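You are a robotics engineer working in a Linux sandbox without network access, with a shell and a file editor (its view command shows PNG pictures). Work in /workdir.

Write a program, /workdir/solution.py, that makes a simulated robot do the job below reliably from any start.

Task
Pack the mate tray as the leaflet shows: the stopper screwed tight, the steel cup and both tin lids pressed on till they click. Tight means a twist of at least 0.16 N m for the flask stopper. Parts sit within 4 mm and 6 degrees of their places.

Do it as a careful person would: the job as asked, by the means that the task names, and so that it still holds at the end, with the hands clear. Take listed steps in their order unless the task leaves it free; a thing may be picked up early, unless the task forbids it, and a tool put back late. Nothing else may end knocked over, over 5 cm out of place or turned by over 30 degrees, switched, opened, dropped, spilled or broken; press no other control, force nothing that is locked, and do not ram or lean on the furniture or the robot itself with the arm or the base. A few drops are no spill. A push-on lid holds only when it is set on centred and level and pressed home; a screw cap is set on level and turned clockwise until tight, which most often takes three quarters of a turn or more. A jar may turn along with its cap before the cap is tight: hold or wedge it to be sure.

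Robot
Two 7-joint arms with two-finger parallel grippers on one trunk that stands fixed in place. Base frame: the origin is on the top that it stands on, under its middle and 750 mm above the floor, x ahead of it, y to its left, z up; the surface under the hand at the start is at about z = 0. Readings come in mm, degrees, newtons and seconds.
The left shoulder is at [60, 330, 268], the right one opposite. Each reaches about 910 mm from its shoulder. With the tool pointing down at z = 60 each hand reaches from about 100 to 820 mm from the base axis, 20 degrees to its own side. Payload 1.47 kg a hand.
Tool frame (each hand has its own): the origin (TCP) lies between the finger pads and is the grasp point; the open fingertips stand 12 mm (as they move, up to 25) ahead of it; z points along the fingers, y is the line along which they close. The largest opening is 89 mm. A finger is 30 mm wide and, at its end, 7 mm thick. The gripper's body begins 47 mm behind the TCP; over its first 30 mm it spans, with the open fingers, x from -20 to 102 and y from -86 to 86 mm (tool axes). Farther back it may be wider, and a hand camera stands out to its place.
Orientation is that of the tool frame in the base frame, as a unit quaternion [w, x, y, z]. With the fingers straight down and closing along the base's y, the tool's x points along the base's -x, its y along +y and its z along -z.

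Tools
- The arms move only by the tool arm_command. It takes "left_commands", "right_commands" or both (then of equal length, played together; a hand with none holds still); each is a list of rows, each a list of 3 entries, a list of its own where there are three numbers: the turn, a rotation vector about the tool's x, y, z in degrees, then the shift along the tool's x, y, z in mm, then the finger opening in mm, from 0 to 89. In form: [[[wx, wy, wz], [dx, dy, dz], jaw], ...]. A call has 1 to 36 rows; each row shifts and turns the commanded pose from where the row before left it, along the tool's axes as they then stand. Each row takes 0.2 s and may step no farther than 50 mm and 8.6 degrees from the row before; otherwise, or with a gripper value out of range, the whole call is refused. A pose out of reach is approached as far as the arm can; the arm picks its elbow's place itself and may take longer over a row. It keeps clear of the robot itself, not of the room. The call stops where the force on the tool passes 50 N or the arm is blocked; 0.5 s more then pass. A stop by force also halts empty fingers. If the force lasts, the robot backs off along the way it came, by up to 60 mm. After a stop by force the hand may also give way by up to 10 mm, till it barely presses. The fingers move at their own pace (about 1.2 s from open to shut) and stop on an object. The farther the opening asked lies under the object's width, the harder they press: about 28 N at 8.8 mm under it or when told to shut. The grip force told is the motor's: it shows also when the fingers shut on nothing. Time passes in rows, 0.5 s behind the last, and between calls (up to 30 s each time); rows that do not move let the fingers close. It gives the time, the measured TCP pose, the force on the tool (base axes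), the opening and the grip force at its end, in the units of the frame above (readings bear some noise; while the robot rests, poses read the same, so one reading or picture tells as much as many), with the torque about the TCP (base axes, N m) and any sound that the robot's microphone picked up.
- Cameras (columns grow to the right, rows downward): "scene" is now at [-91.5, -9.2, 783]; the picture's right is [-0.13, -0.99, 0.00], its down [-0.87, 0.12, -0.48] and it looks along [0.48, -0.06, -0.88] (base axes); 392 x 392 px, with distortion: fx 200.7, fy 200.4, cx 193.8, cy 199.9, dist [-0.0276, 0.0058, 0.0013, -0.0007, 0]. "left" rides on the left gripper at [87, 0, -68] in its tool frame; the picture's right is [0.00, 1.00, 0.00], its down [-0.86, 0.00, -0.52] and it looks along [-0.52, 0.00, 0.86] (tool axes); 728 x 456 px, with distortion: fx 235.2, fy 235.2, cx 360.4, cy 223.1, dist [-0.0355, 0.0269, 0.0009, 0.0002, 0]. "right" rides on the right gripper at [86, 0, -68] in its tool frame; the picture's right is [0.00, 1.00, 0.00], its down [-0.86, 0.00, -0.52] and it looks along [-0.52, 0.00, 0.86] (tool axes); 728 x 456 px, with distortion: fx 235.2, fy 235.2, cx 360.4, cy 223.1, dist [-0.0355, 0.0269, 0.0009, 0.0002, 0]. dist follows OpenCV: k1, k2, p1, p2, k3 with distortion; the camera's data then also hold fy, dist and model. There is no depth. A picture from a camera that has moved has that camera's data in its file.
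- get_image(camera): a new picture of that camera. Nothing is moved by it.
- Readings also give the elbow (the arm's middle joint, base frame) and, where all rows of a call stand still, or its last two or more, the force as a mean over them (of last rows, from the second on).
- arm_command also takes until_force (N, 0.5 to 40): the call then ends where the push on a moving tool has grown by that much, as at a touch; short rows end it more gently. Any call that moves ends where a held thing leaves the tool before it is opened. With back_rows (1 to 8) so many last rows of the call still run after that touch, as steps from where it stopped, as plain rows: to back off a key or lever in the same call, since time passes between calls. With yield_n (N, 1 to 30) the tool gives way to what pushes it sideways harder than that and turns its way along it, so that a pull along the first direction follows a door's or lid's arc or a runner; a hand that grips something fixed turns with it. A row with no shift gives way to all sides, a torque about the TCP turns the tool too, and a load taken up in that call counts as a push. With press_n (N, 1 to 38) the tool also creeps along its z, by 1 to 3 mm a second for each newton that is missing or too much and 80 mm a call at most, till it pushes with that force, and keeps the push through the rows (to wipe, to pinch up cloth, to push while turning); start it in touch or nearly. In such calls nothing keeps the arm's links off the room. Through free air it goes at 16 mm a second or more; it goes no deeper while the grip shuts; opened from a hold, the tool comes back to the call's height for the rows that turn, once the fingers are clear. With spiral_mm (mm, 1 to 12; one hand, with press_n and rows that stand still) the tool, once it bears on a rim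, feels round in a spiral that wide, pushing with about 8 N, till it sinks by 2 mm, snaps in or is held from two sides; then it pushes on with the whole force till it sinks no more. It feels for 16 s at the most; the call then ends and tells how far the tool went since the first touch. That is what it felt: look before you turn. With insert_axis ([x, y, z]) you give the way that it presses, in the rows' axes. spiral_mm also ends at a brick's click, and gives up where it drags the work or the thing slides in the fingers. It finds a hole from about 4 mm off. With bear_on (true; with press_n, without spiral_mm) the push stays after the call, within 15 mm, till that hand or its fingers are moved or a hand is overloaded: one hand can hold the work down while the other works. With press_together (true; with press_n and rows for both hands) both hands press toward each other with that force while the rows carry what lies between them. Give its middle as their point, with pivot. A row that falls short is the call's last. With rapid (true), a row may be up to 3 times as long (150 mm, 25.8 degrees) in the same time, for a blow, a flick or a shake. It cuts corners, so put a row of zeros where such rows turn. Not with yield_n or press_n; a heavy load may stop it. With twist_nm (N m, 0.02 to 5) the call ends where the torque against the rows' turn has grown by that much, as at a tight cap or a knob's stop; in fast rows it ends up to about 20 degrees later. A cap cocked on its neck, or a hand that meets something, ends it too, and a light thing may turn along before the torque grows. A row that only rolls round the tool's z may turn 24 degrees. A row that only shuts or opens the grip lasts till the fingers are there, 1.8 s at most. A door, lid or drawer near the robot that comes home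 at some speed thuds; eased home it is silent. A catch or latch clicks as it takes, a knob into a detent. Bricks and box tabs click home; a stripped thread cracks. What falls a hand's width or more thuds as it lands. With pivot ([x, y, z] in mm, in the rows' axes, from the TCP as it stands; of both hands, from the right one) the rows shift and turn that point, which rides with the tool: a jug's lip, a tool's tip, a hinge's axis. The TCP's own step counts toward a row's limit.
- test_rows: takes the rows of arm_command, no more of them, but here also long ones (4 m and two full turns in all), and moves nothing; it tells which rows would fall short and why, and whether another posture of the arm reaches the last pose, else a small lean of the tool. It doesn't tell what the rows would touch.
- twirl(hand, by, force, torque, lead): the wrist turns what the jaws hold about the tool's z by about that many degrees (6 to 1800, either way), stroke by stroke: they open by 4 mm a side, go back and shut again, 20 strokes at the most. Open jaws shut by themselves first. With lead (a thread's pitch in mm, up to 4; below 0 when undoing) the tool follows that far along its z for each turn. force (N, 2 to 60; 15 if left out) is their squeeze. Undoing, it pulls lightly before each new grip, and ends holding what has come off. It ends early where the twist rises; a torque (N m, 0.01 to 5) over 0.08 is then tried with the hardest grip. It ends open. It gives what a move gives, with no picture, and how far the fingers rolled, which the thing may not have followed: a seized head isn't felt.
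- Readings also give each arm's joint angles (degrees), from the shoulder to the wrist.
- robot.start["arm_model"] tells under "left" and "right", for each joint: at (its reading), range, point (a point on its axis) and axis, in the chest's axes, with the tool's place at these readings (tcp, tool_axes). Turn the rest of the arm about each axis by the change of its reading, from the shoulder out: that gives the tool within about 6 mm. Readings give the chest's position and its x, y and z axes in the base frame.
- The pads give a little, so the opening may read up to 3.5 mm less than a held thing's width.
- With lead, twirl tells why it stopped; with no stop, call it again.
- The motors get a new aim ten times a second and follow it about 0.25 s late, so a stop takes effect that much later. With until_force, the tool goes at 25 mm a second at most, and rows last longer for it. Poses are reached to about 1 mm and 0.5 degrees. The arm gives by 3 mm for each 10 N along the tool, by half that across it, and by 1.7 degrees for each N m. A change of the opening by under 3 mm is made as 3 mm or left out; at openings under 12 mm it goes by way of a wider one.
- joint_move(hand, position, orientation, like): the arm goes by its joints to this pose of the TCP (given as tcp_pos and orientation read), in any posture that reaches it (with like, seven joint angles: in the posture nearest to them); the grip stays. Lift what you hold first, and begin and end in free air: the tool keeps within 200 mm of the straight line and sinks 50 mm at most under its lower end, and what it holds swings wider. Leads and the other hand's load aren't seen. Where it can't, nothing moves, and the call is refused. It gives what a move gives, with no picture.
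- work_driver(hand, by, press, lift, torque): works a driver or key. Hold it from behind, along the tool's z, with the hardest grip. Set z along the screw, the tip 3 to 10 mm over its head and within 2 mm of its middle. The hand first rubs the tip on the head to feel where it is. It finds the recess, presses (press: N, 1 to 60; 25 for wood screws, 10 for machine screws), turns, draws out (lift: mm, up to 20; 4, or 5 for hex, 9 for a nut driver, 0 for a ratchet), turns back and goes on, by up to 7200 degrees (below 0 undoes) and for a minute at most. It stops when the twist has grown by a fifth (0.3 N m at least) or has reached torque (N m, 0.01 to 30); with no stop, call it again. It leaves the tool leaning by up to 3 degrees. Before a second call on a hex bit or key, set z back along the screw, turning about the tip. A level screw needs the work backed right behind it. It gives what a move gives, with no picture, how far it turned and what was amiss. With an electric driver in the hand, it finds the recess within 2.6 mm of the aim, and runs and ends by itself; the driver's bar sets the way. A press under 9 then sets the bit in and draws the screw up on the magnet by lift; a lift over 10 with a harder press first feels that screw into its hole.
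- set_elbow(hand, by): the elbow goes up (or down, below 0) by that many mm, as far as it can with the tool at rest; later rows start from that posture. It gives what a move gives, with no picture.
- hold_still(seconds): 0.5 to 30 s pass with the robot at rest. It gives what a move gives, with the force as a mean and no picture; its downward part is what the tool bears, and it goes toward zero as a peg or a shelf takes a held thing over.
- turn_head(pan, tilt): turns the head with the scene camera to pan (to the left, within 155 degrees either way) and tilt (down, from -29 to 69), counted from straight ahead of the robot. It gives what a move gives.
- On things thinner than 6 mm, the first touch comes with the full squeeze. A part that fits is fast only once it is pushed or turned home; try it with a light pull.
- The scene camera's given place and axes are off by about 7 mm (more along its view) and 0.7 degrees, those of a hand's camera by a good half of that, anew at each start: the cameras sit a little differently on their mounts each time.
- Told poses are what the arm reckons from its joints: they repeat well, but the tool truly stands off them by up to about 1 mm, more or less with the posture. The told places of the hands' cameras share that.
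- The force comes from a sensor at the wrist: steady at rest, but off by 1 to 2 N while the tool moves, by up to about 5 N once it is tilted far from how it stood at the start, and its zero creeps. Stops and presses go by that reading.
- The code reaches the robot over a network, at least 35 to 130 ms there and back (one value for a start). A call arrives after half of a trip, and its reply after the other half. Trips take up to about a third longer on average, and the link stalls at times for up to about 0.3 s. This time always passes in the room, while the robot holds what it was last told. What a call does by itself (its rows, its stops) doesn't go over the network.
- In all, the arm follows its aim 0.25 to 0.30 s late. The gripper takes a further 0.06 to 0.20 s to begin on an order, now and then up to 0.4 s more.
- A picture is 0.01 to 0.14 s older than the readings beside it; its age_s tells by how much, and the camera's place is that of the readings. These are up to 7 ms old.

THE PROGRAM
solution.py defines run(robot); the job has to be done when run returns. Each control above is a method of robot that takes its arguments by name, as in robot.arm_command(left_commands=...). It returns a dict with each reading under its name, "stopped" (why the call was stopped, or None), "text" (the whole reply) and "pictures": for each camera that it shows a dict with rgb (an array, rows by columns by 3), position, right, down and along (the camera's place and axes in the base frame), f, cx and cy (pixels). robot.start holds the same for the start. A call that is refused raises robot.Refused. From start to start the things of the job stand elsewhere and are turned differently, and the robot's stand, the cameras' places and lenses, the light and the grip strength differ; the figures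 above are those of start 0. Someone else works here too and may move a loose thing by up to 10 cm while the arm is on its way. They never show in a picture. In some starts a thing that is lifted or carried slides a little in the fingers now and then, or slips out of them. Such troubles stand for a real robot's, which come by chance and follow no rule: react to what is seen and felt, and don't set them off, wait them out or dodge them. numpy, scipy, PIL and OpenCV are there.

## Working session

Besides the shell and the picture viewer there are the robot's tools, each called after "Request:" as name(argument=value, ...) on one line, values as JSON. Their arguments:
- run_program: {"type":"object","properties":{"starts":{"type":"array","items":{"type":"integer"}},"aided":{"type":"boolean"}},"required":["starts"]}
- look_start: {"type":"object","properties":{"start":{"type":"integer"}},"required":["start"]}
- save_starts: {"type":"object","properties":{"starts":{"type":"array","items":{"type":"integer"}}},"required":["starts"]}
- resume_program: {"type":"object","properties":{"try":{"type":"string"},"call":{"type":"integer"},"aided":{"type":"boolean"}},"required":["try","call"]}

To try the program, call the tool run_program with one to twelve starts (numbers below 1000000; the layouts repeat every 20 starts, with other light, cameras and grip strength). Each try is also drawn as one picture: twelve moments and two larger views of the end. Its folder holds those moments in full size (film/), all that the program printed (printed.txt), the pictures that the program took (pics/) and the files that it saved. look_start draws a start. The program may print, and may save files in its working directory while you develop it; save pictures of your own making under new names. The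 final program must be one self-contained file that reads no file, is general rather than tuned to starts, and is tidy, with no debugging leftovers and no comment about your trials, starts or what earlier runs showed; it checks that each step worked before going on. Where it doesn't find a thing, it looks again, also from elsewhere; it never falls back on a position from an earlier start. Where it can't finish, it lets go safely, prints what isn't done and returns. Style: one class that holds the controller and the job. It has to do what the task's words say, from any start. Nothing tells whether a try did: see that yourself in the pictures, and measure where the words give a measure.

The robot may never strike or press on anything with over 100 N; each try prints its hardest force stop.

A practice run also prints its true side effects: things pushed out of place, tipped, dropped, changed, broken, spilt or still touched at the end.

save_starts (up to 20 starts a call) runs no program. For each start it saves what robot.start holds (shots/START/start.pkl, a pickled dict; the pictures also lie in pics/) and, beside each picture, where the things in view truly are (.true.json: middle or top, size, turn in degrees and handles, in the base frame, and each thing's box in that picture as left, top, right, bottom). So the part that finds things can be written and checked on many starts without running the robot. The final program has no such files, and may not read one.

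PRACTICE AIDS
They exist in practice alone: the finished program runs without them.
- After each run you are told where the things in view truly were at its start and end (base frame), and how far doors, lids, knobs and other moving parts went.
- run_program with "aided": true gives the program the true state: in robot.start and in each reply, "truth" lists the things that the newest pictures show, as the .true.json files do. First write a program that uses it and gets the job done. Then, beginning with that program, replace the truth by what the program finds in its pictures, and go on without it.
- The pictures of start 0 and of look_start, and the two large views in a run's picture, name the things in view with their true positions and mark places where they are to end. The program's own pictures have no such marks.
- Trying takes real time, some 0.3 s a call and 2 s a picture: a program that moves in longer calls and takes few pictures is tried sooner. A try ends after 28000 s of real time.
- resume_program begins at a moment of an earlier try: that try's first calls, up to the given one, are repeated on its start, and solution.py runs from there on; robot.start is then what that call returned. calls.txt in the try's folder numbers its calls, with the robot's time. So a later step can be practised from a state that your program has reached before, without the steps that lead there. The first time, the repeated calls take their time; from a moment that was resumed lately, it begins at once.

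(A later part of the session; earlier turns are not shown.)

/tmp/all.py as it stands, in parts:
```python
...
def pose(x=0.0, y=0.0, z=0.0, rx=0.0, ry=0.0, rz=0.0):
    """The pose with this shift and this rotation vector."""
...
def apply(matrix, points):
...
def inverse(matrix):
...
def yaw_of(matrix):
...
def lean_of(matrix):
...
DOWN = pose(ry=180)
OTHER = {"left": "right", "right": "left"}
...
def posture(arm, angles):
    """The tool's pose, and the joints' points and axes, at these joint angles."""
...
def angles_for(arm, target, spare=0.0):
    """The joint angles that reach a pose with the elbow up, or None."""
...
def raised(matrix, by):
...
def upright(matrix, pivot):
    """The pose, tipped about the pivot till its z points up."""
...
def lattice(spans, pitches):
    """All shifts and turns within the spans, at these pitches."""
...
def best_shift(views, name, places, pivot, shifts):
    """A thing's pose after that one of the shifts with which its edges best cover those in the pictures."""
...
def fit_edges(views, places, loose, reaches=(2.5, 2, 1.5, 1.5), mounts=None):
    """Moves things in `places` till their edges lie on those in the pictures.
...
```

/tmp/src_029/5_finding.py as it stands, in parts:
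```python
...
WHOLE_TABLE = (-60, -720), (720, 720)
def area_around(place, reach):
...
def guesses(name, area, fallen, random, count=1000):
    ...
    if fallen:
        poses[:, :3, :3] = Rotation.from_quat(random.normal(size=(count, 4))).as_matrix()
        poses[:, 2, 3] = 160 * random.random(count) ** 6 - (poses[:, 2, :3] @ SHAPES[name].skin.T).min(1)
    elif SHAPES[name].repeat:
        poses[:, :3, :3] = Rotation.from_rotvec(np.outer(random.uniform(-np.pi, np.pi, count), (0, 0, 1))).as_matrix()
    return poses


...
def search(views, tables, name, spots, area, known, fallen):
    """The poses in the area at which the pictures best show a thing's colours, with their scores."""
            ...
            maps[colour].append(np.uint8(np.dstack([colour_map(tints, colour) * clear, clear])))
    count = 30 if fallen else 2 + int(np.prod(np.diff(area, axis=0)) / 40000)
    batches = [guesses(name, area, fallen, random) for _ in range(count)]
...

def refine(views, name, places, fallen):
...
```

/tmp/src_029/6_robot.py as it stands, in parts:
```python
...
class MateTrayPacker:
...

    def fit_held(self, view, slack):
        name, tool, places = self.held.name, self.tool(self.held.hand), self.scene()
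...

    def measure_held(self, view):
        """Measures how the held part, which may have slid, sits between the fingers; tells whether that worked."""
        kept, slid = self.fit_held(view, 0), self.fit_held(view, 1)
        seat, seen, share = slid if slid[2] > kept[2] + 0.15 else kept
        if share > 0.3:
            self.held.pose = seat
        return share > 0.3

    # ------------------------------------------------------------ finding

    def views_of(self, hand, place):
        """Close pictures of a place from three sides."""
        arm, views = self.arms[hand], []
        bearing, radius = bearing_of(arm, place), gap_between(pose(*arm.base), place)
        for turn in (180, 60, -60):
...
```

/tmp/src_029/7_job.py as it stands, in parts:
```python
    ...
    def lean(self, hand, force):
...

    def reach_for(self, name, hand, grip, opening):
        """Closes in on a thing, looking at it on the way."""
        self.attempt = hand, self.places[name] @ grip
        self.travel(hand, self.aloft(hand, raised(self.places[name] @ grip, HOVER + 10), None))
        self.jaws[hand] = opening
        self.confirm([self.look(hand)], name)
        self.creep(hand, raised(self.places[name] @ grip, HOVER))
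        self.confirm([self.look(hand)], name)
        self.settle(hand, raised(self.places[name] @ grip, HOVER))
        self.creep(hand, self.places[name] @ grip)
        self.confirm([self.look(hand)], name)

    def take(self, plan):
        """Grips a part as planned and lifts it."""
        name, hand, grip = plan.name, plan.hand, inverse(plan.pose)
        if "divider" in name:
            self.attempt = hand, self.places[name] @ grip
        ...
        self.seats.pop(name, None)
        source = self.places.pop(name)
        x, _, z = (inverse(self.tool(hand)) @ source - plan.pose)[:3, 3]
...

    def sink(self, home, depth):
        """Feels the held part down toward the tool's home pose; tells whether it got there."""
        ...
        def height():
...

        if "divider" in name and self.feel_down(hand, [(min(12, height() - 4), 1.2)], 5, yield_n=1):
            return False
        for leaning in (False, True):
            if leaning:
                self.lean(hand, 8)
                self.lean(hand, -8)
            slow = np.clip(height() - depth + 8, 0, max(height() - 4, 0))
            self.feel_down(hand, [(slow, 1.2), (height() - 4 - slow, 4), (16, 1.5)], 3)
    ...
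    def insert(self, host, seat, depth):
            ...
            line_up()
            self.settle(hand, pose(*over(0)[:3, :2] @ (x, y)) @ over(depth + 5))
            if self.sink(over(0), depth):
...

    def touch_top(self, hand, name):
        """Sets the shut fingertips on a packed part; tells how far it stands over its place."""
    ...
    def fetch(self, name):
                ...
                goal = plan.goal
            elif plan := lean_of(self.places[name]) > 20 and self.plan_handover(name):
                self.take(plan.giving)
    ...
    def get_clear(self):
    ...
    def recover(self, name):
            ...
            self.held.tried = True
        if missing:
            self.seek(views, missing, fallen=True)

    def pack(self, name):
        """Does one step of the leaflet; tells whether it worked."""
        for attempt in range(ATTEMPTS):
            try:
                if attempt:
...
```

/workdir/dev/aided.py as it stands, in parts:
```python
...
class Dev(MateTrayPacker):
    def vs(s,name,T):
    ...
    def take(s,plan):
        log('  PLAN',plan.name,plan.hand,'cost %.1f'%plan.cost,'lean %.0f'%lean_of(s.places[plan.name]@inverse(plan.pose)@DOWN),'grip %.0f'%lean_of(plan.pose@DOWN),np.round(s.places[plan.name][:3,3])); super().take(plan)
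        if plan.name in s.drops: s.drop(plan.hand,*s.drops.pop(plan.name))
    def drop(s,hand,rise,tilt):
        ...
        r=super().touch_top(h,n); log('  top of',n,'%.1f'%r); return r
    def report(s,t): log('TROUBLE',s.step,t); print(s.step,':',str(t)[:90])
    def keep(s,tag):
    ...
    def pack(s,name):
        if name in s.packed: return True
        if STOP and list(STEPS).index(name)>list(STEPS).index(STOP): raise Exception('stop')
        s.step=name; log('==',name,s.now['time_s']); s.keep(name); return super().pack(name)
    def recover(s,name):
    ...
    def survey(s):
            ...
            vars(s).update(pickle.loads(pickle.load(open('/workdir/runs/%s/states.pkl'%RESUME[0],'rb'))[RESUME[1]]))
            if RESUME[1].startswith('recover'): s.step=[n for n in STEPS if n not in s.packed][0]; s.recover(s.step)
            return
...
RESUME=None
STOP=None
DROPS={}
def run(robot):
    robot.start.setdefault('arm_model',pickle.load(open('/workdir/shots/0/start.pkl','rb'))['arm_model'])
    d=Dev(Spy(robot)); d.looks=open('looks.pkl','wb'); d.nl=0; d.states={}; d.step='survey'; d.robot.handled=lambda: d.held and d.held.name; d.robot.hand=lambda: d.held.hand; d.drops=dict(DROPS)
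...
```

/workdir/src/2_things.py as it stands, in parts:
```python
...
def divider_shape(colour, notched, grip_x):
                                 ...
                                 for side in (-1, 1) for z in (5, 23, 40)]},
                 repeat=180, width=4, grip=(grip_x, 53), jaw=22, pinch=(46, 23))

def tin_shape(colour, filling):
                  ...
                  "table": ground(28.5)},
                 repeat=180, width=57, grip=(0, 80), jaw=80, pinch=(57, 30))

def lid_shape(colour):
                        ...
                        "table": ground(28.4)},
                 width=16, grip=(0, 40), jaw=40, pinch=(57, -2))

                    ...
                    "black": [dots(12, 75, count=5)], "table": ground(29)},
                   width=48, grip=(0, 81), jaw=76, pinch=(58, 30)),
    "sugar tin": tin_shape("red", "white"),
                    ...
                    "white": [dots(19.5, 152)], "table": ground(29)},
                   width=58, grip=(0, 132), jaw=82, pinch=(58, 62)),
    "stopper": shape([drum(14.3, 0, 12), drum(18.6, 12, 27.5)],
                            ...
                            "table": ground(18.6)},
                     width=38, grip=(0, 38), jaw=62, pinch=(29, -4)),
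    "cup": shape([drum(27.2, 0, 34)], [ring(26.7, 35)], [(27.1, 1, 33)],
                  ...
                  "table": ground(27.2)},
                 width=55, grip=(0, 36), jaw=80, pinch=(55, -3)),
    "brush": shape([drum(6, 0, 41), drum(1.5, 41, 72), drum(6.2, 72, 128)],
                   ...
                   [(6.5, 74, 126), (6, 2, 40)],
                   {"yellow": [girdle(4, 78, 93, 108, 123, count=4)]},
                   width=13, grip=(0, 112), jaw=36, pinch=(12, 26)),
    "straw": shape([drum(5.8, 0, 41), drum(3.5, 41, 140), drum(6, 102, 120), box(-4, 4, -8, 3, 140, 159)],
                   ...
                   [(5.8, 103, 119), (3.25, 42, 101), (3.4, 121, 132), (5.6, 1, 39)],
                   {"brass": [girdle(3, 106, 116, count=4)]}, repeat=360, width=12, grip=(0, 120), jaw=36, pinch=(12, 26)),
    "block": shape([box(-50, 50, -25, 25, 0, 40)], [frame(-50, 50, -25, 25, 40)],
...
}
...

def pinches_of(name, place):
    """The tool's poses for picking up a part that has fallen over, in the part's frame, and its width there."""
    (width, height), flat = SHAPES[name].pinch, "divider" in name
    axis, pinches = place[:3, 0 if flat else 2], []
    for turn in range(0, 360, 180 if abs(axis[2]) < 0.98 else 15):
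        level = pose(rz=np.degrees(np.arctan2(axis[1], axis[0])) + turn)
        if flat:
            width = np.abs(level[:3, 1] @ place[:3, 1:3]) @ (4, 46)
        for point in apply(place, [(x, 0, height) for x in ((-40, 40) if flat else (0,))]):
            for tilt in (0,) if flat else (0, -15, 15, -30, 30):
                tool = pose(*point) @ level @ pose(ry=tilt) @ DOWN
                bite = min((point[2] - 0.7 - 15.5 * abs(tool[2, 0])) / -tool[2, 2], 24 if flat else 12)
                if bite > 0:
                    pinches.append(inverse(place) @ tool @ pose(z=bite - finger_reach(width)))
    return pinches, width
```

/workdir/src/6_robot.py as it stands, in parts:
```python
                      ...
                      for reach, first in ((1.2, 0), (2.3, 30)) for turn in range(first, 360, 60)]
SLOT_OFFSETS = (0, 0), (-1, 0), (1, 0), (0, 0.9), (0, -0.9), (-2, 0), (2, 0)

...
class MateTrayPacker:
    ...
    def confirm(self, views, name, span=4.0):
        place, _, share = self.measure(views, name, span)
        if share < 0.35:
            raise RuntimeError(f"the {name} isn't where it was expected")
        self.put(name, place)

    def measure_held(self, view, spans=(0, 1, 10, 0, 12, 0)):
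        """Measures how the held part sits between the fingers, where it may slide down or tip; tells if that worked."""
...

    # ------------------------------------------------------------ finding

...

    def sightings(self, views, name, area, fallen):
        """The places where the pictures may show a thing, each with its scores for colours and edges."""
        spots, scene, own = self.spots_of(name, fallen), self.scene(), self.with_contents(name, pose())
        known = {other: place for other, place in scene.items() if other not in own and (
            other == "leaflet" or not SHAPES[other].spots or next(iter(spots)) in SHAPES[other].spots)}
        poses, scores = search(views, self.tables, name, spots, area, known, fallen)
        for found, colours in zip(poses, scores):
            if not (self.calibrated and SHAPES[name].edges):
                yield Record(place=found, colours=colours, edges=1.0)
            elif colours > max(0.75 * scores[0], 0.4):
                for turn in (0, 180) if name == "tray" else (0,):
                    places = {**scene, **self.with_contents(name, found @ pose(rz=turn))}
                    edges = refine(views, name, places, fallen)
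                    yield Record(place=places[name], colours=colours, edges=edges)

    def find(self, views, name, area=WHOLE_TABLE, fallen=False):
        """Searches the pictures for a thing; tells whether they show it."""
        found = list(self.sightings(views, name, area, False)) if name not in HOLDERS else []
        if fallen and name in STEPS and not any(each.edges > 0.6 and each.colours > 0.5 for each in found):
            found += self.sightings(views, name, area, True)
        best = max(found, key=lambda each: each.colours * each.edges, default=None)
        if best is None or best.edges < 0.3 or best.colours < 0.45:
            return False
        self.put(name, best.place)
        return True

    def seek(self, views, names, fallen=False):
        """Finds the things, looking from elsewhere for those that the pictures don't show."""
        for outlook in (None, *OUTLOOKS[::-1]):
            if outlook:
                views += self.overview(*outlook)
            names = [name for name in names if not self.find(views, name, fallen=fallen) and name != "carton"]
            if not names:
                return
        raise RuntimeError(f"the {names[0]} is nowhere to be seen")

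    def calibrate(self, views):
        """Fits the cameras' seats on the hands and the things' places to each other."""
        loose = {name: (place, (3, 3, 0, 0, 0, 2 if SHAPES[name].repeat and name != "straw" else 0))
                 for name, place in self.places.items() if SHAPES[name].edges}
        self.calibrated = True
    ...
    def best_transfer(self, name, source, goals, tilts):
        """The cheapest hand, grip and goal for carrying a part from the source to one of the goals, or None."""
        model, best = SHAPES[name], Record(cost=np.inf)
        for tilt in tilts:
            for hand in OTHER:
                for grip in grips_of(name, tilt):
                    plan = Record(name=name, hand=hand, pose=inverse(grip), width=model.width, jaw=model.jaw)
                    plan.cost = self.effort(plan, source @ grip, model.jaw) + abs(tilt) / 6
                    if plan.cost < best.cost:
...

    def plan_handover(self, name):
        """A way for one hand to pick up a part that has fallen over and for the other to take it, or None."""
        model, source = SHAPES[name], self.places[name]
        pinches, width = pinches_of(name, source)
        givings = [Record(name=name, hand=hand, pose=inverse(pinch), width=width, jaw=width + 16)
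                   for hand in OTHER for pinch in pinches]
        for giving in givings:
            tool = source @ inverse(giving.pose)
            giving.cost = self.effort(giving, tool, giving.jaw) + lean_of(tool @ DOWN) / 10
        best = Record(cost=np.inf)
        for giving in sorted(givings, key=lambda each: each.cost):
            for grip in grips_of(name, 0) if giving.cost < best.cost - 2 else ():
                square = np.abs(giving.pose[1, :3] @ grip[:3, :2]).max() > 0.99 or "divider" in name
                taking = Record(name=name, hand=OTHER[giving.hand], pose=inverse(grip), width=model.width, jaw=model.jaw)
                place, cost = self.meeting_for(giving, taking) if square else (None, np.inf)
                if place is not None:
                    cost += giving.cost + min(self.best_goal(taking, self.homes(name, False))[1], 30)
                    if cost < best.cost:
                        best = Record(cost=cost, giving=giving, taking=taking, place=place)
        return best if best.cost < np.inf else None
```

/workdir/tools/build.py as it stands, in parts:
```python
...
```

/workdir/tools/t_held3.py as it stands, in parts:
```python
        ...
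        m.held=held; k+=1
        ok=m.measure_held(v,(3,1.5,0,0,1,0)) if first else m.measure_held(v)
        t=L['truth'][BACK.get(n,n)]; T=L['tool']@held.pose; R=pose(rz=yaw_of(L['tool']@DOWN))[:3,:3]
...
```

```bash
cd /workdir; python - <<'E'
import re
def sub(f,a,b,c=1):
    s=open(f).read(); assert s.count(a)>=1,(f,a); open(f,'w').write(s.replace(a,b) if c==0 else s.replace(a,b,c))
T='src/2_things.py'
sub(T,'repeat=180, width=4, grip=(grip_x, 53), jaw=22, pinch=(46, 23))','repeat=180, width=4, grip=(grip_x, 53), jaw=22, pinches=[(46, x) for x in (-51, -40, 40, 51)])')
sub(T,'pinch=(57, 30))','pinches=[(57, 30)])')
sub(T,'pinch=(57, -2))','pinches=[(57, -2)])')
sub(T,'pinch=(58, 30))','pinches=[(58, 30)])')
sub(T,'pinch=(58, 62))','pinches=[(58, 62), (58, 35)])')
sub(T,'pinch=(29, -4))','pinches=[(29, -4)])')
sub(T,'pinch=(55, -3))','pinches=[(55, -3)])')
sub(T,'''{"yellow": [girdle(4, 78, 93, 108, 123, count=4)]},
                   width=13, grip=(0, 112), jaw=36, pinch=(12, 26)),''','''{"yellow": [girdle(3, 78, 93, 108, 123, count=4)], "steel": [girdle(3, 6, 20, 34, count=4)]},
                   width=13, grip=(0, 112), jaw=36, pinches=[(12, 26), (12, 42), (12, 5)]),''')
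sub(T,'''{"brass": [girdle(3, 106, 116, count=4)]}, repeat=360, width=12, grip=(0, 120), jaw=36, pinch=(12, 26)),''','''{"brass": [girdle(3, 106, 116, count=4)],
                    "steel": [girdle(3, 6, 20, 34, count=4), girdle(1, 55, 72, 90, count=4)]},
                   repeat=360, width=12, grip=(0, 120), jaw=36, pinches=[(12, 26), (12, 42), (7, 66), (12, 5)]),''')
s=open(T).read(); i=s.index('\n\ndef pinches_of')
s=s[:i].rstrip()+'''


def pinches_of(name, place):
    """The tool's poses for picking up a part that has fallen over, in the part's frame, each with the width there."""
    flat = "divider" in name
    axis = place[:3, 0 if flat else 2]
    for width, along in SHAPES[name].pinches:
        point = apply(place, (along, 0, 23) if flat else (0, 0, along))
        for turn in range(0, 360, 180 if abs(axis[2]) < 0.98 else 15):
            level = pose(rz=np.degrees(np.arctan2(axis[1], axis[0])) + turn)
            span = np.abs(level[:3, 1] @ place[:3, 1:3]) @ (4, width) if flat else width
            for tilt, depth in ((0, 24), (0, 10)) if flat else ((0, 12), (0, 5), (-15, 12), (15, 12), (-30, 12), (30, 12)):
                tool = pose(*point) @ level @ pose(ry=tilt) @ DOWN
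                bite = min((point[2] - 0.2 - 15.5 * abs(tool[2, 0])) / -tool[2, 2], depth)
                if bite > 0:
                    yield inverse(place) @ tool @ pose(z=bite - finger_reach(span)), span
'''
open(T,'w').write(s)

F='src/5_finding.py'
sub(F,'''        poses[:, :3, :3] = Rotation.from_quat(random.normal(size=(count, 4))).as_matrix()
        poses[:, 2, 3] = 160 * random.random(count) ** 6 - (poses[:, 2, :3] @ SHAPES[name].skin.T).min(1)
    elif SHAPES[name].repeat:
        poses[:, :3, :3] = Rotation.from_rotvec(np.outer(random.uniform(-np.pi, np.pi, count), (0, 0, 1))).as_matrix()
    return poses
''','''        tips = Rotation.from_rotvec(random.normal(0, 0.7, (count, 3)) * random.random((count, 1)) ** 3)
        poses[:, :3, :3] = (tips * Rotation.create_group("O")[random.integers(24, size=count)]).as_matrix()
        poses[:, 2, 3] = 160 * random.random(count) ** 6 - (poses[:, 2, :3] @ SHAPES[name].skin.T).min(1)
    if fallen or SHAPES[name].repeat:
        turns = Rotation.from_rotvec(np.outer(random.uniform(-np.pi, np.pi, count), (0, 0, 1)))
        poses[:, :3, :3] = turns.as_matrix() @ poses[:, :3, :3]
    return poses


def resting(name, place, others):
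    """How well a part at this pose rests on the table or on the other things, from 0 to 1."""
    gap = apply(place, SHAPES[name].skin)[:, 2].min()
    if gap > 0:
        things = [(SHAPES[other], where) for other, where in others.items()]
        gap = max(room_around(SHAPES[name], place, things, gap), 0)
    return 1 / (1 + (gap / 5) ** 4)
''')
sub(F,'count = 30 if fallen','count = 50 if fallen')

R='src/6_robot.py'
s=open(R).read(); i=s.index('    def sightings('); j=s.index('    def seek(')
s=s[:i]+'''    def sightings(self, views, name, area, fallen):
        """The places where the pictures may show a thing, each with its scores for colours and edges."""
        spots, scene, own = self.spots_of(name, fallen), self.scene(), self.with_contents(name, pose())
        others = {other: place for other, place in scene.items() if other not in own}
        known = {other: place for other, place in others.items() if other == "leaflet" or fallen and other in STEPS
                 or not SHAPES[other].spots or next(iter(spots)) in SHAPES[other].spots}
        middle, turns = SHAPES[name].middle, [pose()]
        if name == "tray" or fallen and len(spots) == 1:  # its colours don't tell which way round it is
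            turns.append(pose(rz=180) if name == "tray" else pose(*2 * middle, rx=180))
        poses, scores = search(views, self.tables, name, spots, area, known, fallen)
        for found, colours in zip(poses, scores):
            if not (self.calibrated and SHAPES[name].edges):
                yield Record(place=found, colours=colours, edges=1.0)
            elif colours > max(0.75 * scores[0], 0.4):
                for turn in turns:
                    places = {**scene, **self.with_contents(name, found @ turn)}
                    edges = refine(views, name, places, fallen)
                    if fallen:
                        edges *= resting(name, places[name], others) * (1 if lean_of(places[name]) < 35 else 0.9)
                    yield Record(place=places[name], colours=colours, edges=edges)

    def find(self, views, name, area=WHOLE_TABLE, fallen=False):
        """Searches the pictures for a thing; tells whether they show it."""
        if name in HOLDERS:
            host, seat, _ = HOLDERS[name]
            places = {**self.scene(), name: self.places[host] @ seat}
            edges = refine(views, name, places, False)
            found = [Record(place=places[name], colours=edges, edges=edges)]
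        else:
            found = list(self.sightings(views, name, area, False))
        if fallen and name in STEPS and not any(each.edges > 0.7 and each.colours > 0.5 for each in found):
            found += [each for each in self.sightings(views, name, area, True)
                      if name in HOLDERS or lean_of(each.place) > 10 or each.place[2, 3] > 6]
        best = max(found, key=lambda each: each.colours * each.edges, default=None)
        if best is None or best.edges < 0.3 or best.colours < 0.45:
            return False
        self.put(name, best.place)
        return True

'''+s[j:]
i=s.index('    def measure_held('); j=s.index('    # ------------------------------------------------------------ finding')
s=s[:i]+'''    def measure_held(self, view):
        """Measures how the held part sits in the fingers, where it may slide down or tip; tells whether that worked."""
        name, tool, places = self.held.name, self.tool(self.held.hand), self.scene()
        pads = tool @ pose(z=finger_reach(self.held.width) - 8)
        pivot = upright(pads @ DOWN, pads[:3, 3])
        spans = (0, 1, 10, 0, 12 if SHAPES[name].high[2] > 50 else 0, 0)
        places[name] = best_shift([view], name, places, pivot, lattice(spans, (1, 0.5, 1, 1, 1, 1)))
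        leeway = np.where(spans, (1, 0.7, 1, 1, 1, 1), (0.1, 0, 0, 0.3, 0.1, 0.1))
        _, share = fit_edges([view], places, {name: (pivot, leeway)})[name]
        if share > 0.3:
            self.held.pose = inverse(tool) @ places[name]
        return share > 0.3

'''+s[j:]
open(R,'w').write(s)
sub(R,'''        place, _, share = self.measure(views, name, span)
        if share < 0.35:
            raise RuntimeError(f"the {name} isn't where it was expected")
        self.put(name, place)''','''        place, seen, share = self.measure(views, name, span)
        if share < 0.35:
            raise RuntimeError(f"the {name} isn't where it was expected")
        if seen > 40:
            self.put(name, place)''')
sub(R,'''        model, best = SHAPES[name], Record(cost=np.inf)
        for tilt in tilts:''','''        model, best = SHAPES[name], Record(cost=np.inf)
        jaw = model.jaw + 10 * (lean_of(source) > 12 and "divider" in name)
        source = righted(name, source)
        for tilt in tilts:''')
sub(R,'''width=model.width, jaw=model.jaw)
                    plan.cost = self.effort(plan, source @ grip, model.jaw)''','''width=model.width, jaw=jaw)
                    plan.cost = self.effort(plan, source @ grip, jaw)''')
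s=open(R).read(); i=s.index('    def plan_handover(')
s=s[:i]+'''    def plan_handover(self, name):
        """A way for one hand to pick up a part that has fallen over and for the other to take it, or None."""
        model, source = SHAPES[name], self.places[name]
        givings = [Record(name=name, hand=hand, pose=inverse(pinch), width=width, jaw=width + 16)
                   for pinch, width in pinches_of(name, source) for hand in OTHER]
        for giving in givings:
            tool = source @ inverse(giving.pose)
            giving.cost = self.effort(giving, tool, giving.jaw) + lean_of(tool @ DOWN) / 10
        best = Record(cost=np.inf)
        for giving in sorted(givings, key=lambda each: each.cost):
            for grip in grips_of(name, 0) if giving.cost < best.cost - 2 else ():
                square = np.abs(giving.pose[1, :3] @ grip[:3, :2]).max() > 0.99 or "divider" in name
                taking = Record(name=name, hand=OTHER[giving.hand], pose=inverse(grip),
                                width=model.width, jaw=model.jaw)
                place, cost = self.meeting_for(giving, taking) if square else (None, np.inf)
                if place is not None:
                    cost += giving.cost + min(self.best_goal(taking, self.homes(name, False))[1], 30)
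                    if cost < best.cost:
                        best = Record(cost=cost, giving=giving, taking=taking, place=place)
        return best if best.cost < np.inf else None

'''
open(R,'w').write(s)

J='src/7_job.py'
s=open(J).read(); i=s.index('    def reach_for('); j=s.index('    def take(')
s=s[:i]+'''    def reach_for(self, name, hand, grip, opening):
        """Closes in on a thing, looking at it on the way."""
        def over(height):
            return raised(righted(name, self.places[name]) @ grip, height)

        self.attempt = hand, over(0)
        self.travel(hand, self.aloft(hand, over(HOVER + 10), None))
        self.jaws[hand] = opening
        self.confirm([self.look(hand)], name)
        self.creep(hand, over(HOVER))
        self.confirm([self.look(hand)], name)
        self.settle(hand, over(HOVER))
        self.creep(hand, over(0))
        self.confirm([self.look(hand)], name)

'''+s[j:]
open(J,'w').write(s)
sub(J,'source = self.places.pop(name)','source = righted(name, self.places.pop(name))')
sub(J,'''            if leaning:
                self.lean(hand, 8)''','''            if leaning and "divider" in name and height() > 30:
                break
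            if leaning:
                self.lean(hand, 8)''')
sub(J,'plan := lean_of(self.places[name]) > 20 and','plan := lean_of(righted(name, self.places[name])) > 20 and')
sub(J,'''        if missing:
            self.seek(views, missing, fallen=True)
''','''        if missing:
            self.seek(views, missing, fallen=True)
        if not self.held and lean_of(self.places[name]) > 3:
            place = self.places[name] @ pose(*SHAPES[name].middle)
            views += self.views_of("left" if place[1, 3] > 0 else "right", place)
            self.find(views, name, area_around(place, 100), fallen=True)
''')
sub(R,'SLOT_OFFSETS = (0, 0), (-1, 0), (1, 0), (0, 0.9), (0, -0.9), (-2, 0), (2, 0)','SLOT_OFFSETS = (0, 0), (-1, 0), (1, 0), (0, 0.9), (0, -0.9)')

D='dev/aided.py'
s=open(D).read(); i=s.index('    def fit_held('); j=s.index('    def sink(')
s=s[:i]+'''    def measure_held(s,view):
        old=s.held.pose; r=super().measure_held(view); P=pose(z=12)
        log('  held',s.held.name,'look',s.nl-1,'moved',six(inverse(P)@s.held.pose@inverse(old)@P),r,'vs truth',s.vs(s.held.name,s.tool(s.held.hand)@s.held.pose)); return r
    def find(s,views,name,*a,**k):
        r=super().find(views,name,*a,**k)
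        if s.step!='survey': log('  find result',name,r,r and s.vs(name,s.places[name]))
        return r
    def hand_over(s,plan):
        log('  HANDOVER cost %.1f'%plan.cost,six(plan.place)); super().hand_over(plan)
'''+s[j:]
i=s.index('        if plan.name in s.drops'); j=s.index('    def touch_top(')
s=s[:i]+'''        if plan.name in s.drops: s.drop(plan,s.drops.pop(plan.name))
    def drop(s,plan,how):
        hand,name=plan.hand,plan.name; rnd=np.random.default_rng(int(abs(s.robot.start['right_tcp_pos'][0])*10)+len(name)+SEED)
        if how=='any': how=rnd.choice(['lift','carry'])
        if how=='lift': s.move(hand,raised(s.aims[hand],rnd.uniform(0,25))@pose(*rnd.normal(0,2,2),0,*rnd.normal(0,4,2)))
        elif how=='carry':
            s.rise(hand); a=s.angles(hand); b=angles_for(s.arms[hand],s.aloft(hand,plan.goal@inverse(plan.pose),s.held)); u=rnd.uniform(0,.8)
            s.swing_to(hand,posture(s.arms[hand],a+u*(b-a))[0]@pose(0,0,0,*rnd.normal(0,5,2)))
        else:
            spot=s.free_spots(name)[0]; s.travel(hand,raised(spot,how[0])@pose(rz=yaw_of(s.scene()[name]))@inverse(plan.pose)); s.move(hand,s.aims[hand]@pose(rx=how[1],ry=how[2]))
        log('DROP',name,how); s.play(hand,[[*STILL,min(s.held.width+12,89)]]); s.call('hold_still',seconds=2.0); raise RuntimeError('test drop')
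'''+s[j:]
s=s.replace("        if name in s.packed: return True\n","        if name in s.packed or ONLY and name not in ONLY: return True\n")
s=s.replace("s.keep(name); return super().pack(name)","s.keep(name); r=super().pack(name)\n        if ONLY: log('RESULT',name,r); print(name,r)\n        if ONLY and not r:\n            try: s.get_clear()\n            except RuntimeError: pass\n            if s.held: return False\n        return r or bool(ONLY)")
s=s.replace("if n not in s.packed][0]","if n not in s.packed and (not ONLY or n in ONLY)][0]")
s=s.replace("STOP=None\n","STOP=None\nONLY=None\nSEED=0\n")
s=s.replace("print(s.step,':',str(t)[:90])","ONLY or print(s.step,':',str(t)[:90])")
open(D,'w').write(s)
E
sed -i 's/m.measure_held(v,(3,1.5,0,0,1,0)) if first else m.measure_held(v)/m.measure_held(v)/' tools/t_held3.py; python tools/t_held3.py divider | tail -22; (python tools/t_plan.py $(seq 20 29) > /tmp/p1 & python tools/t_plan.py $(seq 30 39) >/tmp/p2; wait; cat /tmp/p1 /tmp/p2) 2>&1 | cut -c1-220
```

```text
60 31 2 blue divider [2.2 0.4 2.7] tilt 0/1 True
62 21 2 pale divider [ 1.8 -0.4 -6.1] tilt 0/0 True
66 20 2 pale divider [ 0.8 -0.2 -3.8] tilt 0/0 True
67 21 2 pale divider [-1.2  0.9  5.9] tilt 0/0 True
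68 30 2 blue divider [-2.3  0.4  3. ] tilt 1/1 True
69 21 2 pale divider [-1.8 -0.1 -3.2] tilt 1/1 True
69 29 2 blue divider [-0.3  0.1 -3. ] tilt 0/0 True
70 30 2 blue divider [-1.   0.1  4. ] tilt 2/2 True
70 31 3 blue divider [-0.7 -0.6  3.3] tilt 2/3 True
70 32 4 blue divider [-2.2  0.2  4. ] tilt 3/3 True
70 33 5 blue divider [-0.3 -0.4  4. ] tilt 4/4 True
70 34 6 blue divider [-0.6 -0.6  4. ] tilt 3/4 True
70 35 7 blue divider [-0.2 -0.3  3. ] tilt 6/6 True
70 36 8 blue divider [-0.6 -0.3  3.9] tilt 7/8 True
pale divider med [ 0.1 -0.1  0.7  0.2] mad [0.5 0.5 1.5 0.1]
blue divider med [-0.3  0.1  0.7  0.1] mad [0.7 0.4 1.7 0.3]
20 33s 
21 23s sugar lid[159,-245] l(24); yerba lid[252,-312] l(10)
22 25s yerba lid[223,-289] l(14)
23 35s sugar tin[165,-412] r t25(11); brush[431,-499] r t25(11)
24 40s 
25 50s blue divider[158,201] r t25(10)
26 30s sugar lid[210,-486] RELAY r t15(4)@255,125 l(4)
27 55s sugar lid[118,-465] RELAY r t25(7)@455,25 l(3); yerba lid[211,-356] RELAY r t25(7)@455,25 r(3); cup[422,-306] RELAY r(0)@405,-75 l(2)
28 46s 
29 41s sugar lid[14,-445] RELAY r t25(8)@330,0 r(4); stopper[412,-237] l(11)
30 31s sugar lid[149,-395] RELAY r t35(11)@455,175 l(3)
31 30s sugar tin[156,-276] r t25(11); stopper[211,260] r(11)
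32 39s 
33 25s 
34 44s yerba lid[271,-343] l(11)
35 25s yerba lid[171,-255] l(24)
36 35s pale divider[174,252] r t25(12)
37 29s yerba tin[152,-430] r t25(11); sugar lid[556,-514] RELAY r(0)@355,-50 l(3); yerba lid[271,-384] RELAY r t15(4)@355,-50 l(3)
38 36s yerba tin[191,-370] r t25(10); sugar lid[199,-263] l(14)
39 34s pale divider[242,296] l t25(9)
```

```bash
cd /workdir; sed -n '/== blue/,/== gourd/p' runs/029_start65/log.txt | grep -A9 -m2 "tray look" | cut -c1-170 | tail -14; grep -a "short by 3" runs/029_start{63,65,67,72}/log.txt -B5 | grep -a "touch\|short" | cut -c19-190
```

```text
  measure tray look 29 moved [0.1, -0.4, -0.0, -0.0, 0.0, 0.0] seen 372 share 0.93 vs truth ([-0.2, 1.0, 0.0], 0)
   #127 253.4 arm_c r 27 {'until_force': 5} [260.6, 9.5, 118.2] F [-0.2, -0.1, -0.3] Tz 0.01 o 4.1   
  held0 blue divider look 30 moved [2.0, -0.1, 0.0, 0.0, 1.8, 0.0] seen 54 share 0.94 vs truth ([2.6, 1.0, 1.4], 0)
  held1 blue divider look 30 moved [2.0, -0.1, 0.0, 0.0, 1.8, 0.0] seen 54 share 0.94 vs truth ([2.6, 1.0, 1.4], 0)
  measure tray look 30 moved [-0.1, -0.0, -0.0, 0.0, -0.0, 0.0] seen 352 share 0.98 vs truth ([-0.2, 1.0, 0.0], 0)
   #130 255.5 joint r   [259.5, 8.5, 112.2] F [-0.2, -0.3, -0.1] Tz 0.01 o 4.1   [56, -3, 2, 141, 2, 43, 50]
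   #131 258.1 arm_c r 10 {'until_force': 5, 'yield_n': 1} [258.8, 8.9, 100.3] F [-0.2, -0.3, -0.2] Tz 0.01 o 4.1   
   #132 259.6 arm_c r 21 {'until_force': 3} [259.2, 9.1, 96.3] F [0.0, -0.4, 0.6] Tz 0.02 o 4.1 stopped in row 4 (right hand): touch  
   #133 260.6 arm_c r 2  [259.4, 8.7, 96.1] F [1.8, -0.6, 8.4] Tz 0.04 o 4.1   
   #134 261.6 arm_c r 2  [259.1, 8.8, 96.1] F [-0.3, -0.1, 0.3] Tz 0.01 o 4.1   
   #135 262.6 arm_c r 19 {'until_force': 3} [259.3, 8.8, 96.1] F [0.1, -0.3, 0.6] Tz 0.02 o 4.1 stopped in row 2 (right hand): touch  
  short by 34.6 blue divider False [-0.01, 0.04, 0.02]
   #136 263.8 arm_c r 3  [258.6, 9.3, 119.8] F [-0.1, -0.2, -0.4] Tz 0.0 o 4.1   
  held0 blue divider look 31 moved [-0.8, -0.1, 0.0, 0.0, -1.5, -0.0] seen 54 share 0.96 vs truth ([0.1, 0.3, 2.3], 0)
og.txt-   #127 254.9 arm_c r 21 {'until_force': 3} [296.1, -218.5, 95.8] F [0.0, -0.3, 0.0] Tz 0.01 o 4.0 stopped in row 4 (right hand): touch  
og.txt-   #130 258.8 arm_c r 19 {'until_force': 3} [295.8, -219.5, 93.3] F [0.1, 0.2, -0.4] Tz 0.0 o 4.0 stopped in row 2 (right hand): touch  
og.txt:  short by 32.1 blue divider False [-0.02, 0.02, 0.0]
og.txt-   #132 259.6 arm_c r 21 {'until_force': 3} [259.2, 9.1, 96.3] F [0.0, -0.4, 0.6] Tz 0.02 o 4.1 stopped in row 4 (right hand): touch  
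og.txt-   #135 262.6 arm_c r 19 {'until_force': 3} [259.3, 8.8, 96.1] F [0.1, -0.3, 0.6] Tz 0.02 o 4.1 stopped in row 2 (right hand): touch  
og.txt:  short by 34.6 blue divider False [-0.01, 0.04, 0.02]
og.txt-   #141 269.9 arm_c r 21 {'until_force': 3} [260.0, 8.9, 95.6] F [1.5, -0.3, 0.0] Tz 0.03 o 4.1 stopped in row 4 (right hand): touch  
og.txt-   #144 272.9 arm_c r 19 {'until_force': 3} [258.6, 8.3, 95.2] F [0.0, -0.2, -0.3] Tz 0.0 o 4.1 stopped in row 2 (right hand): touch  
og.txt:  short by 33.7 blue divider False [0.03, 0.01, 0.0]
og.txt-   #150 280.2 arm_c r 21 {'until_force': 3} [260.2, 9.2, 94.7] F [0.0, -0.2, -0.4] Tz 0.02 o 4.1 stopped in row 4 (right hand): touch  
og.txt-   #153 283.2 arm_c r 19 {'until_force': 3} [260.1, 8.8, 94.2] F [-0.5, -0.2, -0.1] Tz 0.02 o 4.1 stopped in row 2 (right hand): touch  
og.txt:  short by 32.7 blue divider False [0.02, -0.01, 0.02]
og.txt-   #121 249.3 arm_c l 22 {'until_force': 3} [243.0, -199.5, 94.3] F [-0.8, 0.4, -0.5] Tz 0.0 o 4.1 stopped in row 5 (left hand): touch  
og.txt-   #124 252.5 arm_c l 19 {'until_force': 3} [243.1, -199.1, 93.9] F [-0.9, 0.1, -0.6] Tz -0.01 o 4.1 stopped in row 2 (left hand): touch  
og.txt:  short by 32.9 blue divider False [0.03, -0.08, -0.01]
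og.txt-   #84 186.8 arm_c l 10 {'until_force': 5, 'yield_n': 1} [352.0, 21.2, 93.8] F [0.0, -0.3, 0.1] Tz 0.04 o 4.0 stopped in row 10 (left hand): touch  
og.txt:  short by 32.7 pale divider False [0.06, 0.05, 0.04]
og.txt-   #89 192.5 arm_c l 10 {'until_force': 5, 'yield_n': 1} [352.4, 20.9, 94.2] F [0.3, 0.0, 0.3] Tz 0.04 o 4.0 stopped in row 10 (left hand): touch  
og.txt:  short by 33.1 pale divider False [0.03, 0.13, 0.04]
```

```bash
cd /workdir; python - <<'E'
def sub(f,a,b,c=1):
    s=open(f).read(); assert s.count(a)>=1,(f,a); open(f,'w').write(s.replace(a,b) if c==0 else s.replace(a,b,c))
R='src/6_robot.py'; J='src/7_job.py'
sub(R,'''        spans = (0, 1, 10, 0, 12 if SHAPES[name].high[2] > 50 else 0, 0)
''','''        slide = 0 if "divider" in name else 10  # a divider is seen end on, and shows only its side shift
        spans = (0, 1, slide, 0, 12 if SHAPES[name].high[2] > 50 else 0, 0)
''')
sub(R,'SLOT_OFFSETS = (0, 0), (-1, 0), (1, 0), (0, 0.9), (0, -0.9)','SLOT_OFFSETS = (0, 0), (-1.2, 0), (1.2, 0), (0, 0.9), (0, -0.9), (-2.4, 0), (2.4, 0)')
sub(J,'[(min(12, height() - 4), 1.2)]','[(min(14, height() - 4), 1.2)]')
sub(J,'over(depth + 5))','over(depth + 7))')
sub(J,'''            slow = np.clip(height() - depth + 8''','''            slow = np.clip(height() - depth + 8''')
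E
cat > tools/res.sh <<'E'
#!/bin/bash
# res.sh runprefix : drop-test summary
for r in /workdir/runs/$1*; do echo "### $(basename $r)"; grep -aE "^DROP|^RESULT|TROUBLE|find result|HANDOVER|NUDGE|PLAN|^END|Error" $r/log.txt | grep -av "test drop" | sed 's/TROUBLE [a-z]* *[a-z]* the/! /; s/, /,/g; s/find result/f/; s/; the commanded pose.*//; s/^ *//' | cut -c1-${W:-120}; done
E
chmod +x tools/res.sh; python tools/build.py aided "ONLY=['pale divider','sugar tin','brush']" "DROPS={'pale divider':'carry','sugar tin':(120,0,60),'brush':'carry'}"
```

```text
1839 lines
```

Request:
run_program(starts=[80,81,82,83], aided=true)

```text
start 80: the program ran to its end; ended at 712 s after 389 calls; force stops 0; side effects: none; picture: runs/030_start80/film.png
truly, at the start (base frame, mm): mate tray middle [220.0, -62.0, 22.0], turned -94.0 degrees; pale divider middle [168.0, 141.0, 29.0], turned -84.0 degrees; blue divider middle [208.0, 145.0, 29.0], turned -84.0 degrees; small gourd middle [236.0, 299.0, 38.0], turned 117.0 degrees; small yerba tin middle [471.0, -152.0, 44.0], turned 26.0 degrees; small sugar tin middle [408.0, -496.0, 44.0], turned -64.0 degrees; small flask middle [417.0, 255.0, 76.0], turned 68.0 degrees; steel straw middle [360.0, -200.0, 86.0], turned -95.0 degrees; straw brush middle [356.0, -254.0, 70.0], turned -95.0 degrees; yerba tin lid middle [467.0, -324.0, 14.0], turned -89.0 degrees; sugar tin lid middle [247.0, -249.0, 14.0], turned -30.0 degrees; flask stopper middle [388.0, 130.0, 14.0], turned 39.0 degrees; steel cup middle [443.0, 5.0, 18.0], turned -22.0 degrees; drilled block middle [358.0, -227.0, 20.0], turned -95.0 degrees; divider stand middle [188.0, 143.0, 9.0], turned -84.0 degrees; leaflet middle [639.0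, -50.0, 133.0], turned -90.0 degrees
truly, at the end (base frame, mm): mate tray middle [220.0, -62.0, 22.0], turned -94.0 degrees; pale divider middle [186.0, 140.0, 26.0], turned -84.0 degrees; blue divider middle [209.0, 145.0, 29.0], turned -84.0 degrees; small gourd middle [236.0, 299.0, 38.0], turned 117.0 degrees; small yerba tin middle [471.0, -152.0, 44.0], turned 26.0 degrees; small sugar tin middle [187.0, -77.0, 52.0], turned -94.0 degrees; small flask middle [501.0, 298.0, 29.0], turned 116.0 degrees; steel straw middle [360.0, -200.0, 86.0], turned -96.0 degrees; straw brush middle [246.0, -138.0, 72.0], turned 127.0 degrees; yerba tin lid middle [467.0, -324.0, 14.0], turned -89.0 degrees; sugar tin lid middle [247.0, -249.0, 14.0], turned -30.0 degrees; flask stopper middle [388.0, 130.0, 14.0], turned 39.0 degrees; steel cup middle [443.0, 5.0, 18.0], turned -22.0 degrees
pale divider False
sugar tin True
brush True
Not packed: pale divider, blue divider, gourd, yerba tin, sugar lid, yerba lid, flask, stopper, cup, straw.

start 81: the program ran to its end; ended at 1410 s after 839 calls; force stops 0; side effects: none; picture: runs/030_start81/film.png
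truly, at the start (base frame, mm): mate tray middle [292.0, -85.0, 22.0], turned 175.0 degrees; pale divider middle [281.0, 93.0, 29.0], turned -64.0 degrees; blue divider middle [317.0, 111.0, 29.0], turned -64.0 degrees; small gourd middle [533.0, 199.0, 38.0], turned 34.0 degrees; small yerba tin middle [352.0, -502.0, 44.0], turned 80.0 degrees; small sugar tin middle [620.0, -346.0, 44.0], turned 45.0 degrees; small flask middle [317.0, 217.0, 76.0], turned -2.0 degrees; steel straw middle [357.0, -329.0, 86.0], turned -87.0 degrees; straw brush middle [361.0, -383.0, 70.0], turned -87.0 degrees; yerba tin lid middle [252.0, -312.0, 14.0], turned 174.0 degrees; sugar tin lid middle [159.0, -245.0, 14.0], turned 122.0 degrees; flask stopper middle [486.0, -162.0, 14.0], turned -158.0 degrees; steel cup middle [328.0, 341.0, 18.0], turned 136.0 degrees; leaflet middle [640.0, -68.0, 133.0], turned -91.0 degrees; drilled block middle [360.0, -356.0, 20.0], turned -87.0 degrees; divider stand middle [299.0, 102.0, 9.0], turned -64.0 degrees
truly, at the end (base frame, mm): mate tray middle [292.0, -85.0, 22.0], turned 175.0 degrees; pale divider middle [264.0, -35.0, 46.0], turned -28.0 degrees; blue divider middle [317.0, 111.0, 29.0], turned -64.0 degrees; small gourd middle [533.0, 199.0, 38.0], turned 34.0 degrees; small yerba tin middle [352.0, -502.0, 44.0], turned 80.0 degrees; small sugar tin middle [431.0, 123.0, 44.0], turned -16.0 degrees; small flask middle [317.0, 217.0, 76.0], turned -2.0 degrees; steel straw middle [357.0, -329.0, 86.0], turned -87.0 degrees; straw brush middle [361.0, -383.0, 70.0], turned -87.0 degrees; yerba tin lid middle [252.0, -312.0, 14.0], turned 174.0 degrees; sugar tin lid middle [159.0, -245.0, 14.0], turned 122.0 degrees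; flask stopper middle [486.0, -162.0, 14.0], turned -158.0 degrees; steel cup middle [328.0, 341.0, 18.0], turned 136.0 degrees
pale divider False
sugar tin False
Not packed: pale divider, blue divider, gourd, sugar tin, yerba tin, sugar lid, yerba lid, flask, stopper, cup, brush, straw.

start 82: the program ran to its end; ended at 1744 s after 971 calls; force stops 0; side effects: none; picture: runs/030_start82/film.png
truly, at the start (base frame, mm): mate tray middle [348.0, -82.0, 22.0], turned -91.0 degrees; pale divider middle [343.0, 210.0, 29.0], turned -97.0 degrees; blue divider middle [383.0, 205.0, 29.0], turned -97.0 degrees; small gourd middle [486.0, 78.0, 38.0], turned -116.0 degrees; small yerba tin middle [465.0, -233.0, 44.0], turned 1.0 degrees; small sugar tin middle [184.0, -148.0, 44.0], turned -102.0 degrees; small flask middle [383.0, 81.0, 76.0], turned -75.0 degrees; steel straw middle [354.0, -282.0, 86.0], turned -73.0 degrees; straw brush middle [371.0, -333.0, 70.0], turned -73.0 degrees; yerba tin lid middle [223.0, -289.0, 14.0], turned 174.0 degrees; sugar tin lid middle [483.0, -468.0, 14.0], turned 80.0 degrees; flask stopper middle [202.0, -7.0, 14.0], turned -60.0 degrees; steel cup middle [337.0, 334.0, 18.0], turned -112.0 degrees; drilled block middle [363.0, -307.0, 20.0], turned -73.0 degrees; leaflet middle [638.0, -86.0, 133.0], turned -90.0 degrees; divider stand middle [363.0, 207.0, 9.0], turned -97.0 degrees
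truly, at the end (base frame, mm): mate tray middle [348.0, -82.0, 22.0], turned -91.0 degrees; pale divider middle [318.0, 227.0, 11.0], turned -97.0 degrees; blue divider middle [383.0, 206.0, 29.0], turned -97.0 degrees; small gourd middle [486.0, 78.0, 38.0], turned -116.0 degrees; small yerba tin middle [465.0, -233.0, 44.0], turned 1.0 degrees; small sugar tin middle [316.0, -96.0, 52.0], turned -92.0 degrees; small flask middle [383.0, 81.0, 76.0], turned -75.0 degrees; steel straw middle [354.0, -282.0, 86.0], turned -73.0 degrees; straw brush middle [277.0, -331.0, 7.0], turned 131.0 degrees; yerba tin lid middle [223.0, -289.0, 14.0], turned 174.0 degrees; sugar tin lid middle [483.0, -468.0, 14.0], turned 80.0 degrees; flask stopper middle [202.0, -7.0, 14.0], turned -60.0 degrees; steel cup middle [337.0, 334.0, 18.0], turned -112.0 degrees
pale divider False
sugar tin True
brush False
Not packed: pale divider, blue divider, gourd, yerba tin, sugar lid, yerba lid, flask, stopper, cup, brush, straw.

start 83: the program ran to its end; ended at 1482 s after 809 calls; force stops 0; side effects: none; picture: runs/030_start83/film.png
truly, at the start (base frame, mm): mate tray middle [274.0, -240.0, 22.0], turned 168.0 degrees; pale divider middle [238.0, 29.0, 29.0], turned -67.0 degrees; blue divider middle [275.0, 45.0, 29.0], turned -67.0 degrees; small gourd middle [139.0, 60.0, 38.0], turned 138.0 degrees; small yerba tin middle [470.0, -164.0, 44.0], turned 28.0 degrees; small sugar tin middle [165.0, -412.0, 44.0], turned 13.0 degrees; small flask middle [391.0, 152.0, 76.0], turned -127.0 degrees; steel straw middle [418.0, -447.0, 86.0], turned -77.0 degrees; straw brush middle [431.0, -499.0, 70.0], turned -77.0 degrees; yerba tin lid middle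 [353.0, -86.0, 14.0], turned 96.0 degrees; sugar tin lid middle [466.0, -268.0, 14.0], turned -117.0 degrees; flask stopper middle [443.0, -51.0, 14.0], turned 0.0 degrees; steel cup middle [310.0, 254.0, 18.0], turned 153.0 degrees; divider stand middle [257.0, 37.0, 9.0], turned -67.0 degrees; cracker box middle [655.0, 330.0, 53.0], turned -83.0 degrees; leaflet middle [639.0, -150.0, 133.0], turned -90.0 degrees
truly, at the end (base frame, mm): mate tray middle [274.0, -240.0, 22.0], turned 168.0 degrees; pale divider middle [245.0, 20.0, 19.0], turned -70.0 degrees; blue divider middle [290.0, -11.0, 29.0], turned -67.0 degrees; small gourd middle [139.0, 60.0, 38.0], turned 138.0 degrees; small yerba tin middle [470.0, -164.0, 44.0], turned 28.0 degrees; small sugar tin middle [265.0, -204.0, 52.0], turned -6.0 degrees; small flask middle [391.0, 152.0, 76.0], turned -127.0 degrees; steel straw middle [418.0, -447.0, 86.0], turned -77.0 degrees; straw brush middle [196.0, -256.0, 72.0], turned 151.0 degrees; yerba tin lid middle [353.0, -86.0, 14.0], turned 96.0 degrees; sugar tin lid middle [466.0, -268.0, 14.0], turned -117.0 degrees; flask stopper middle [443.0, -51.0, 14.0], turned 0.0 degrees; steel cup middle [355.0, 374.0, 18.0], turned 147.0 degrees
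pale divider False
sugar tin True
brush True
Not packed: pale divider, blue divider, gourd, yerba tin, sugar lid, yerba lid, flask, stopper, cup, straw.
```

```bash
cd /workdir; W=130 tools/res.sh 030_start8[01]
```

```text
### 030_start80
PLAN pale divider right cost 1.7 lean 0 grip 0 [167. 140.   6.]
DROP pale divider carry
f pale divider False False
f pale divider False False
f pale divider False False
f pale divider True ([442.9,287.6,8.1],'tilt 7/68')
f pale divider True ([442.9,287.4,-2.1],'tilt 4/68')
TROUBLE pale divider neither hand can fetch the pale divider
f pale divider True ([459.0,287.3,-7.7],'tilt 101/68')
TROUBLE pale divider neither hand can fetch the pale divider
f pale divider True ([441.3,284.9,4.0],'tilt 1/68')
TROUBLE pale divider neither hand can fetch the pale divider
TROUBLE pale divider neither hand can fetch the pale divider
f stand True ([-1.5,0.8,0.0],0)
TROUBLE pale divider neither hand can fetch the pale divider
RESULT pale divider False
PLAN sugar tin right cost 1.1 lean 0 grip 0 [ 407. -496.    0.]
DROP sugar tin (120,0,60)
f flask True ([-33.0,-15.1,-0.8],'tilt 90/90')
f sugar tin True ([-0.5,0.4,0.0],-1)
PLAN sugar tin left cost 0.5 lean 0 grip 0 [381. 227.   0.]
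RESULT sugar tin True
PLAN brush right cost 0.4 lean 0 grip 0 [ 354. -253.    6.]
DROP brush carry
f brush True ([-0.8,-0.2,0.0],0)
PLAN brush right cost 1.1 lean 0 grip 0 [ 348. -238.   40.]
RESULT brush True
END packed 2 cpu 106 MB 339
### 030_start81
PLAN pale divider left cost 1.9 lean 0 grip 0 [281.  93.   6.]
DROP pale divider carry
f pale divider False False
f pale divider False False
f pale divider False False
f pale divider True ([360.0,413.4,-10.8],'tilt 6/90')
f pale divider True ([378.2,415.2,-28.0],'tilt 99/90')
TROUBLE pale divider neither hand can fetch the pale divider
f pale divider True ([360.2,412.7,-12.3],'tilt 178/90')
TROUBLE pale divider neither hand can fetch the pale divider
f pale divider True ([381.4,412.9,-41.8],'tilt 100/90')
TROUBLE pale divider neither hand can fetch the pale divider
f pale divider True ([360.5,412.2,-13.4],'tilt 178/90')
TROUBLE pale divider neither hand can fetch the pale divider
f pale divider True ([380.2,414.6,8.7],'tilt 89/90')
TROUBLE pale divider neither hand can fetch the pale divider
RESULT pale divider False
PLAN sugar tin right cost 2.4 lean 0 grip 0 [ 622. -349.    0.]
!  sugar tin isn't where it was expected
f sugar tin True ([-0.4,0.5,-0.0],0)
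PLAN sugar tin right cost 1.0 lean 0 grip 0 [ 543. -338.   -0.]
DROP sugar tin (120,0,60)
f sugar tin False False
f sugar tin False False
f sugar tin False False
f sugar tin True ([-0.7,0.0,-1.0],'tilt 90/90')
f sugar tin False False
PLAN sugar tin right cost 12.8 lean 65 grip 25 [422. 160.  28.]
!  right hand fell short: stopped in row 5 (right hand): the held thing left the tool
f sugar tin True ([-0.6,0.9,-0.0],0)
PLAN sugar tin left cost 1.2 lean 0 grip 0 [422. 151.  -0.]
!  sugar tin doesn't go into the tray
PLAN sugar tin right cost 1.0 lean 0 grip 0 [430. 125.   0.]
!  sugar tin doesn't go into the tray
PLAN sugar tin right cost 0.7 lean 0 grip 0 [430. 125.   0.]
!  sugar tin doesn't go into the tray
RESULT sugar tin False
END packed 0 cpu 188 MB 390
```

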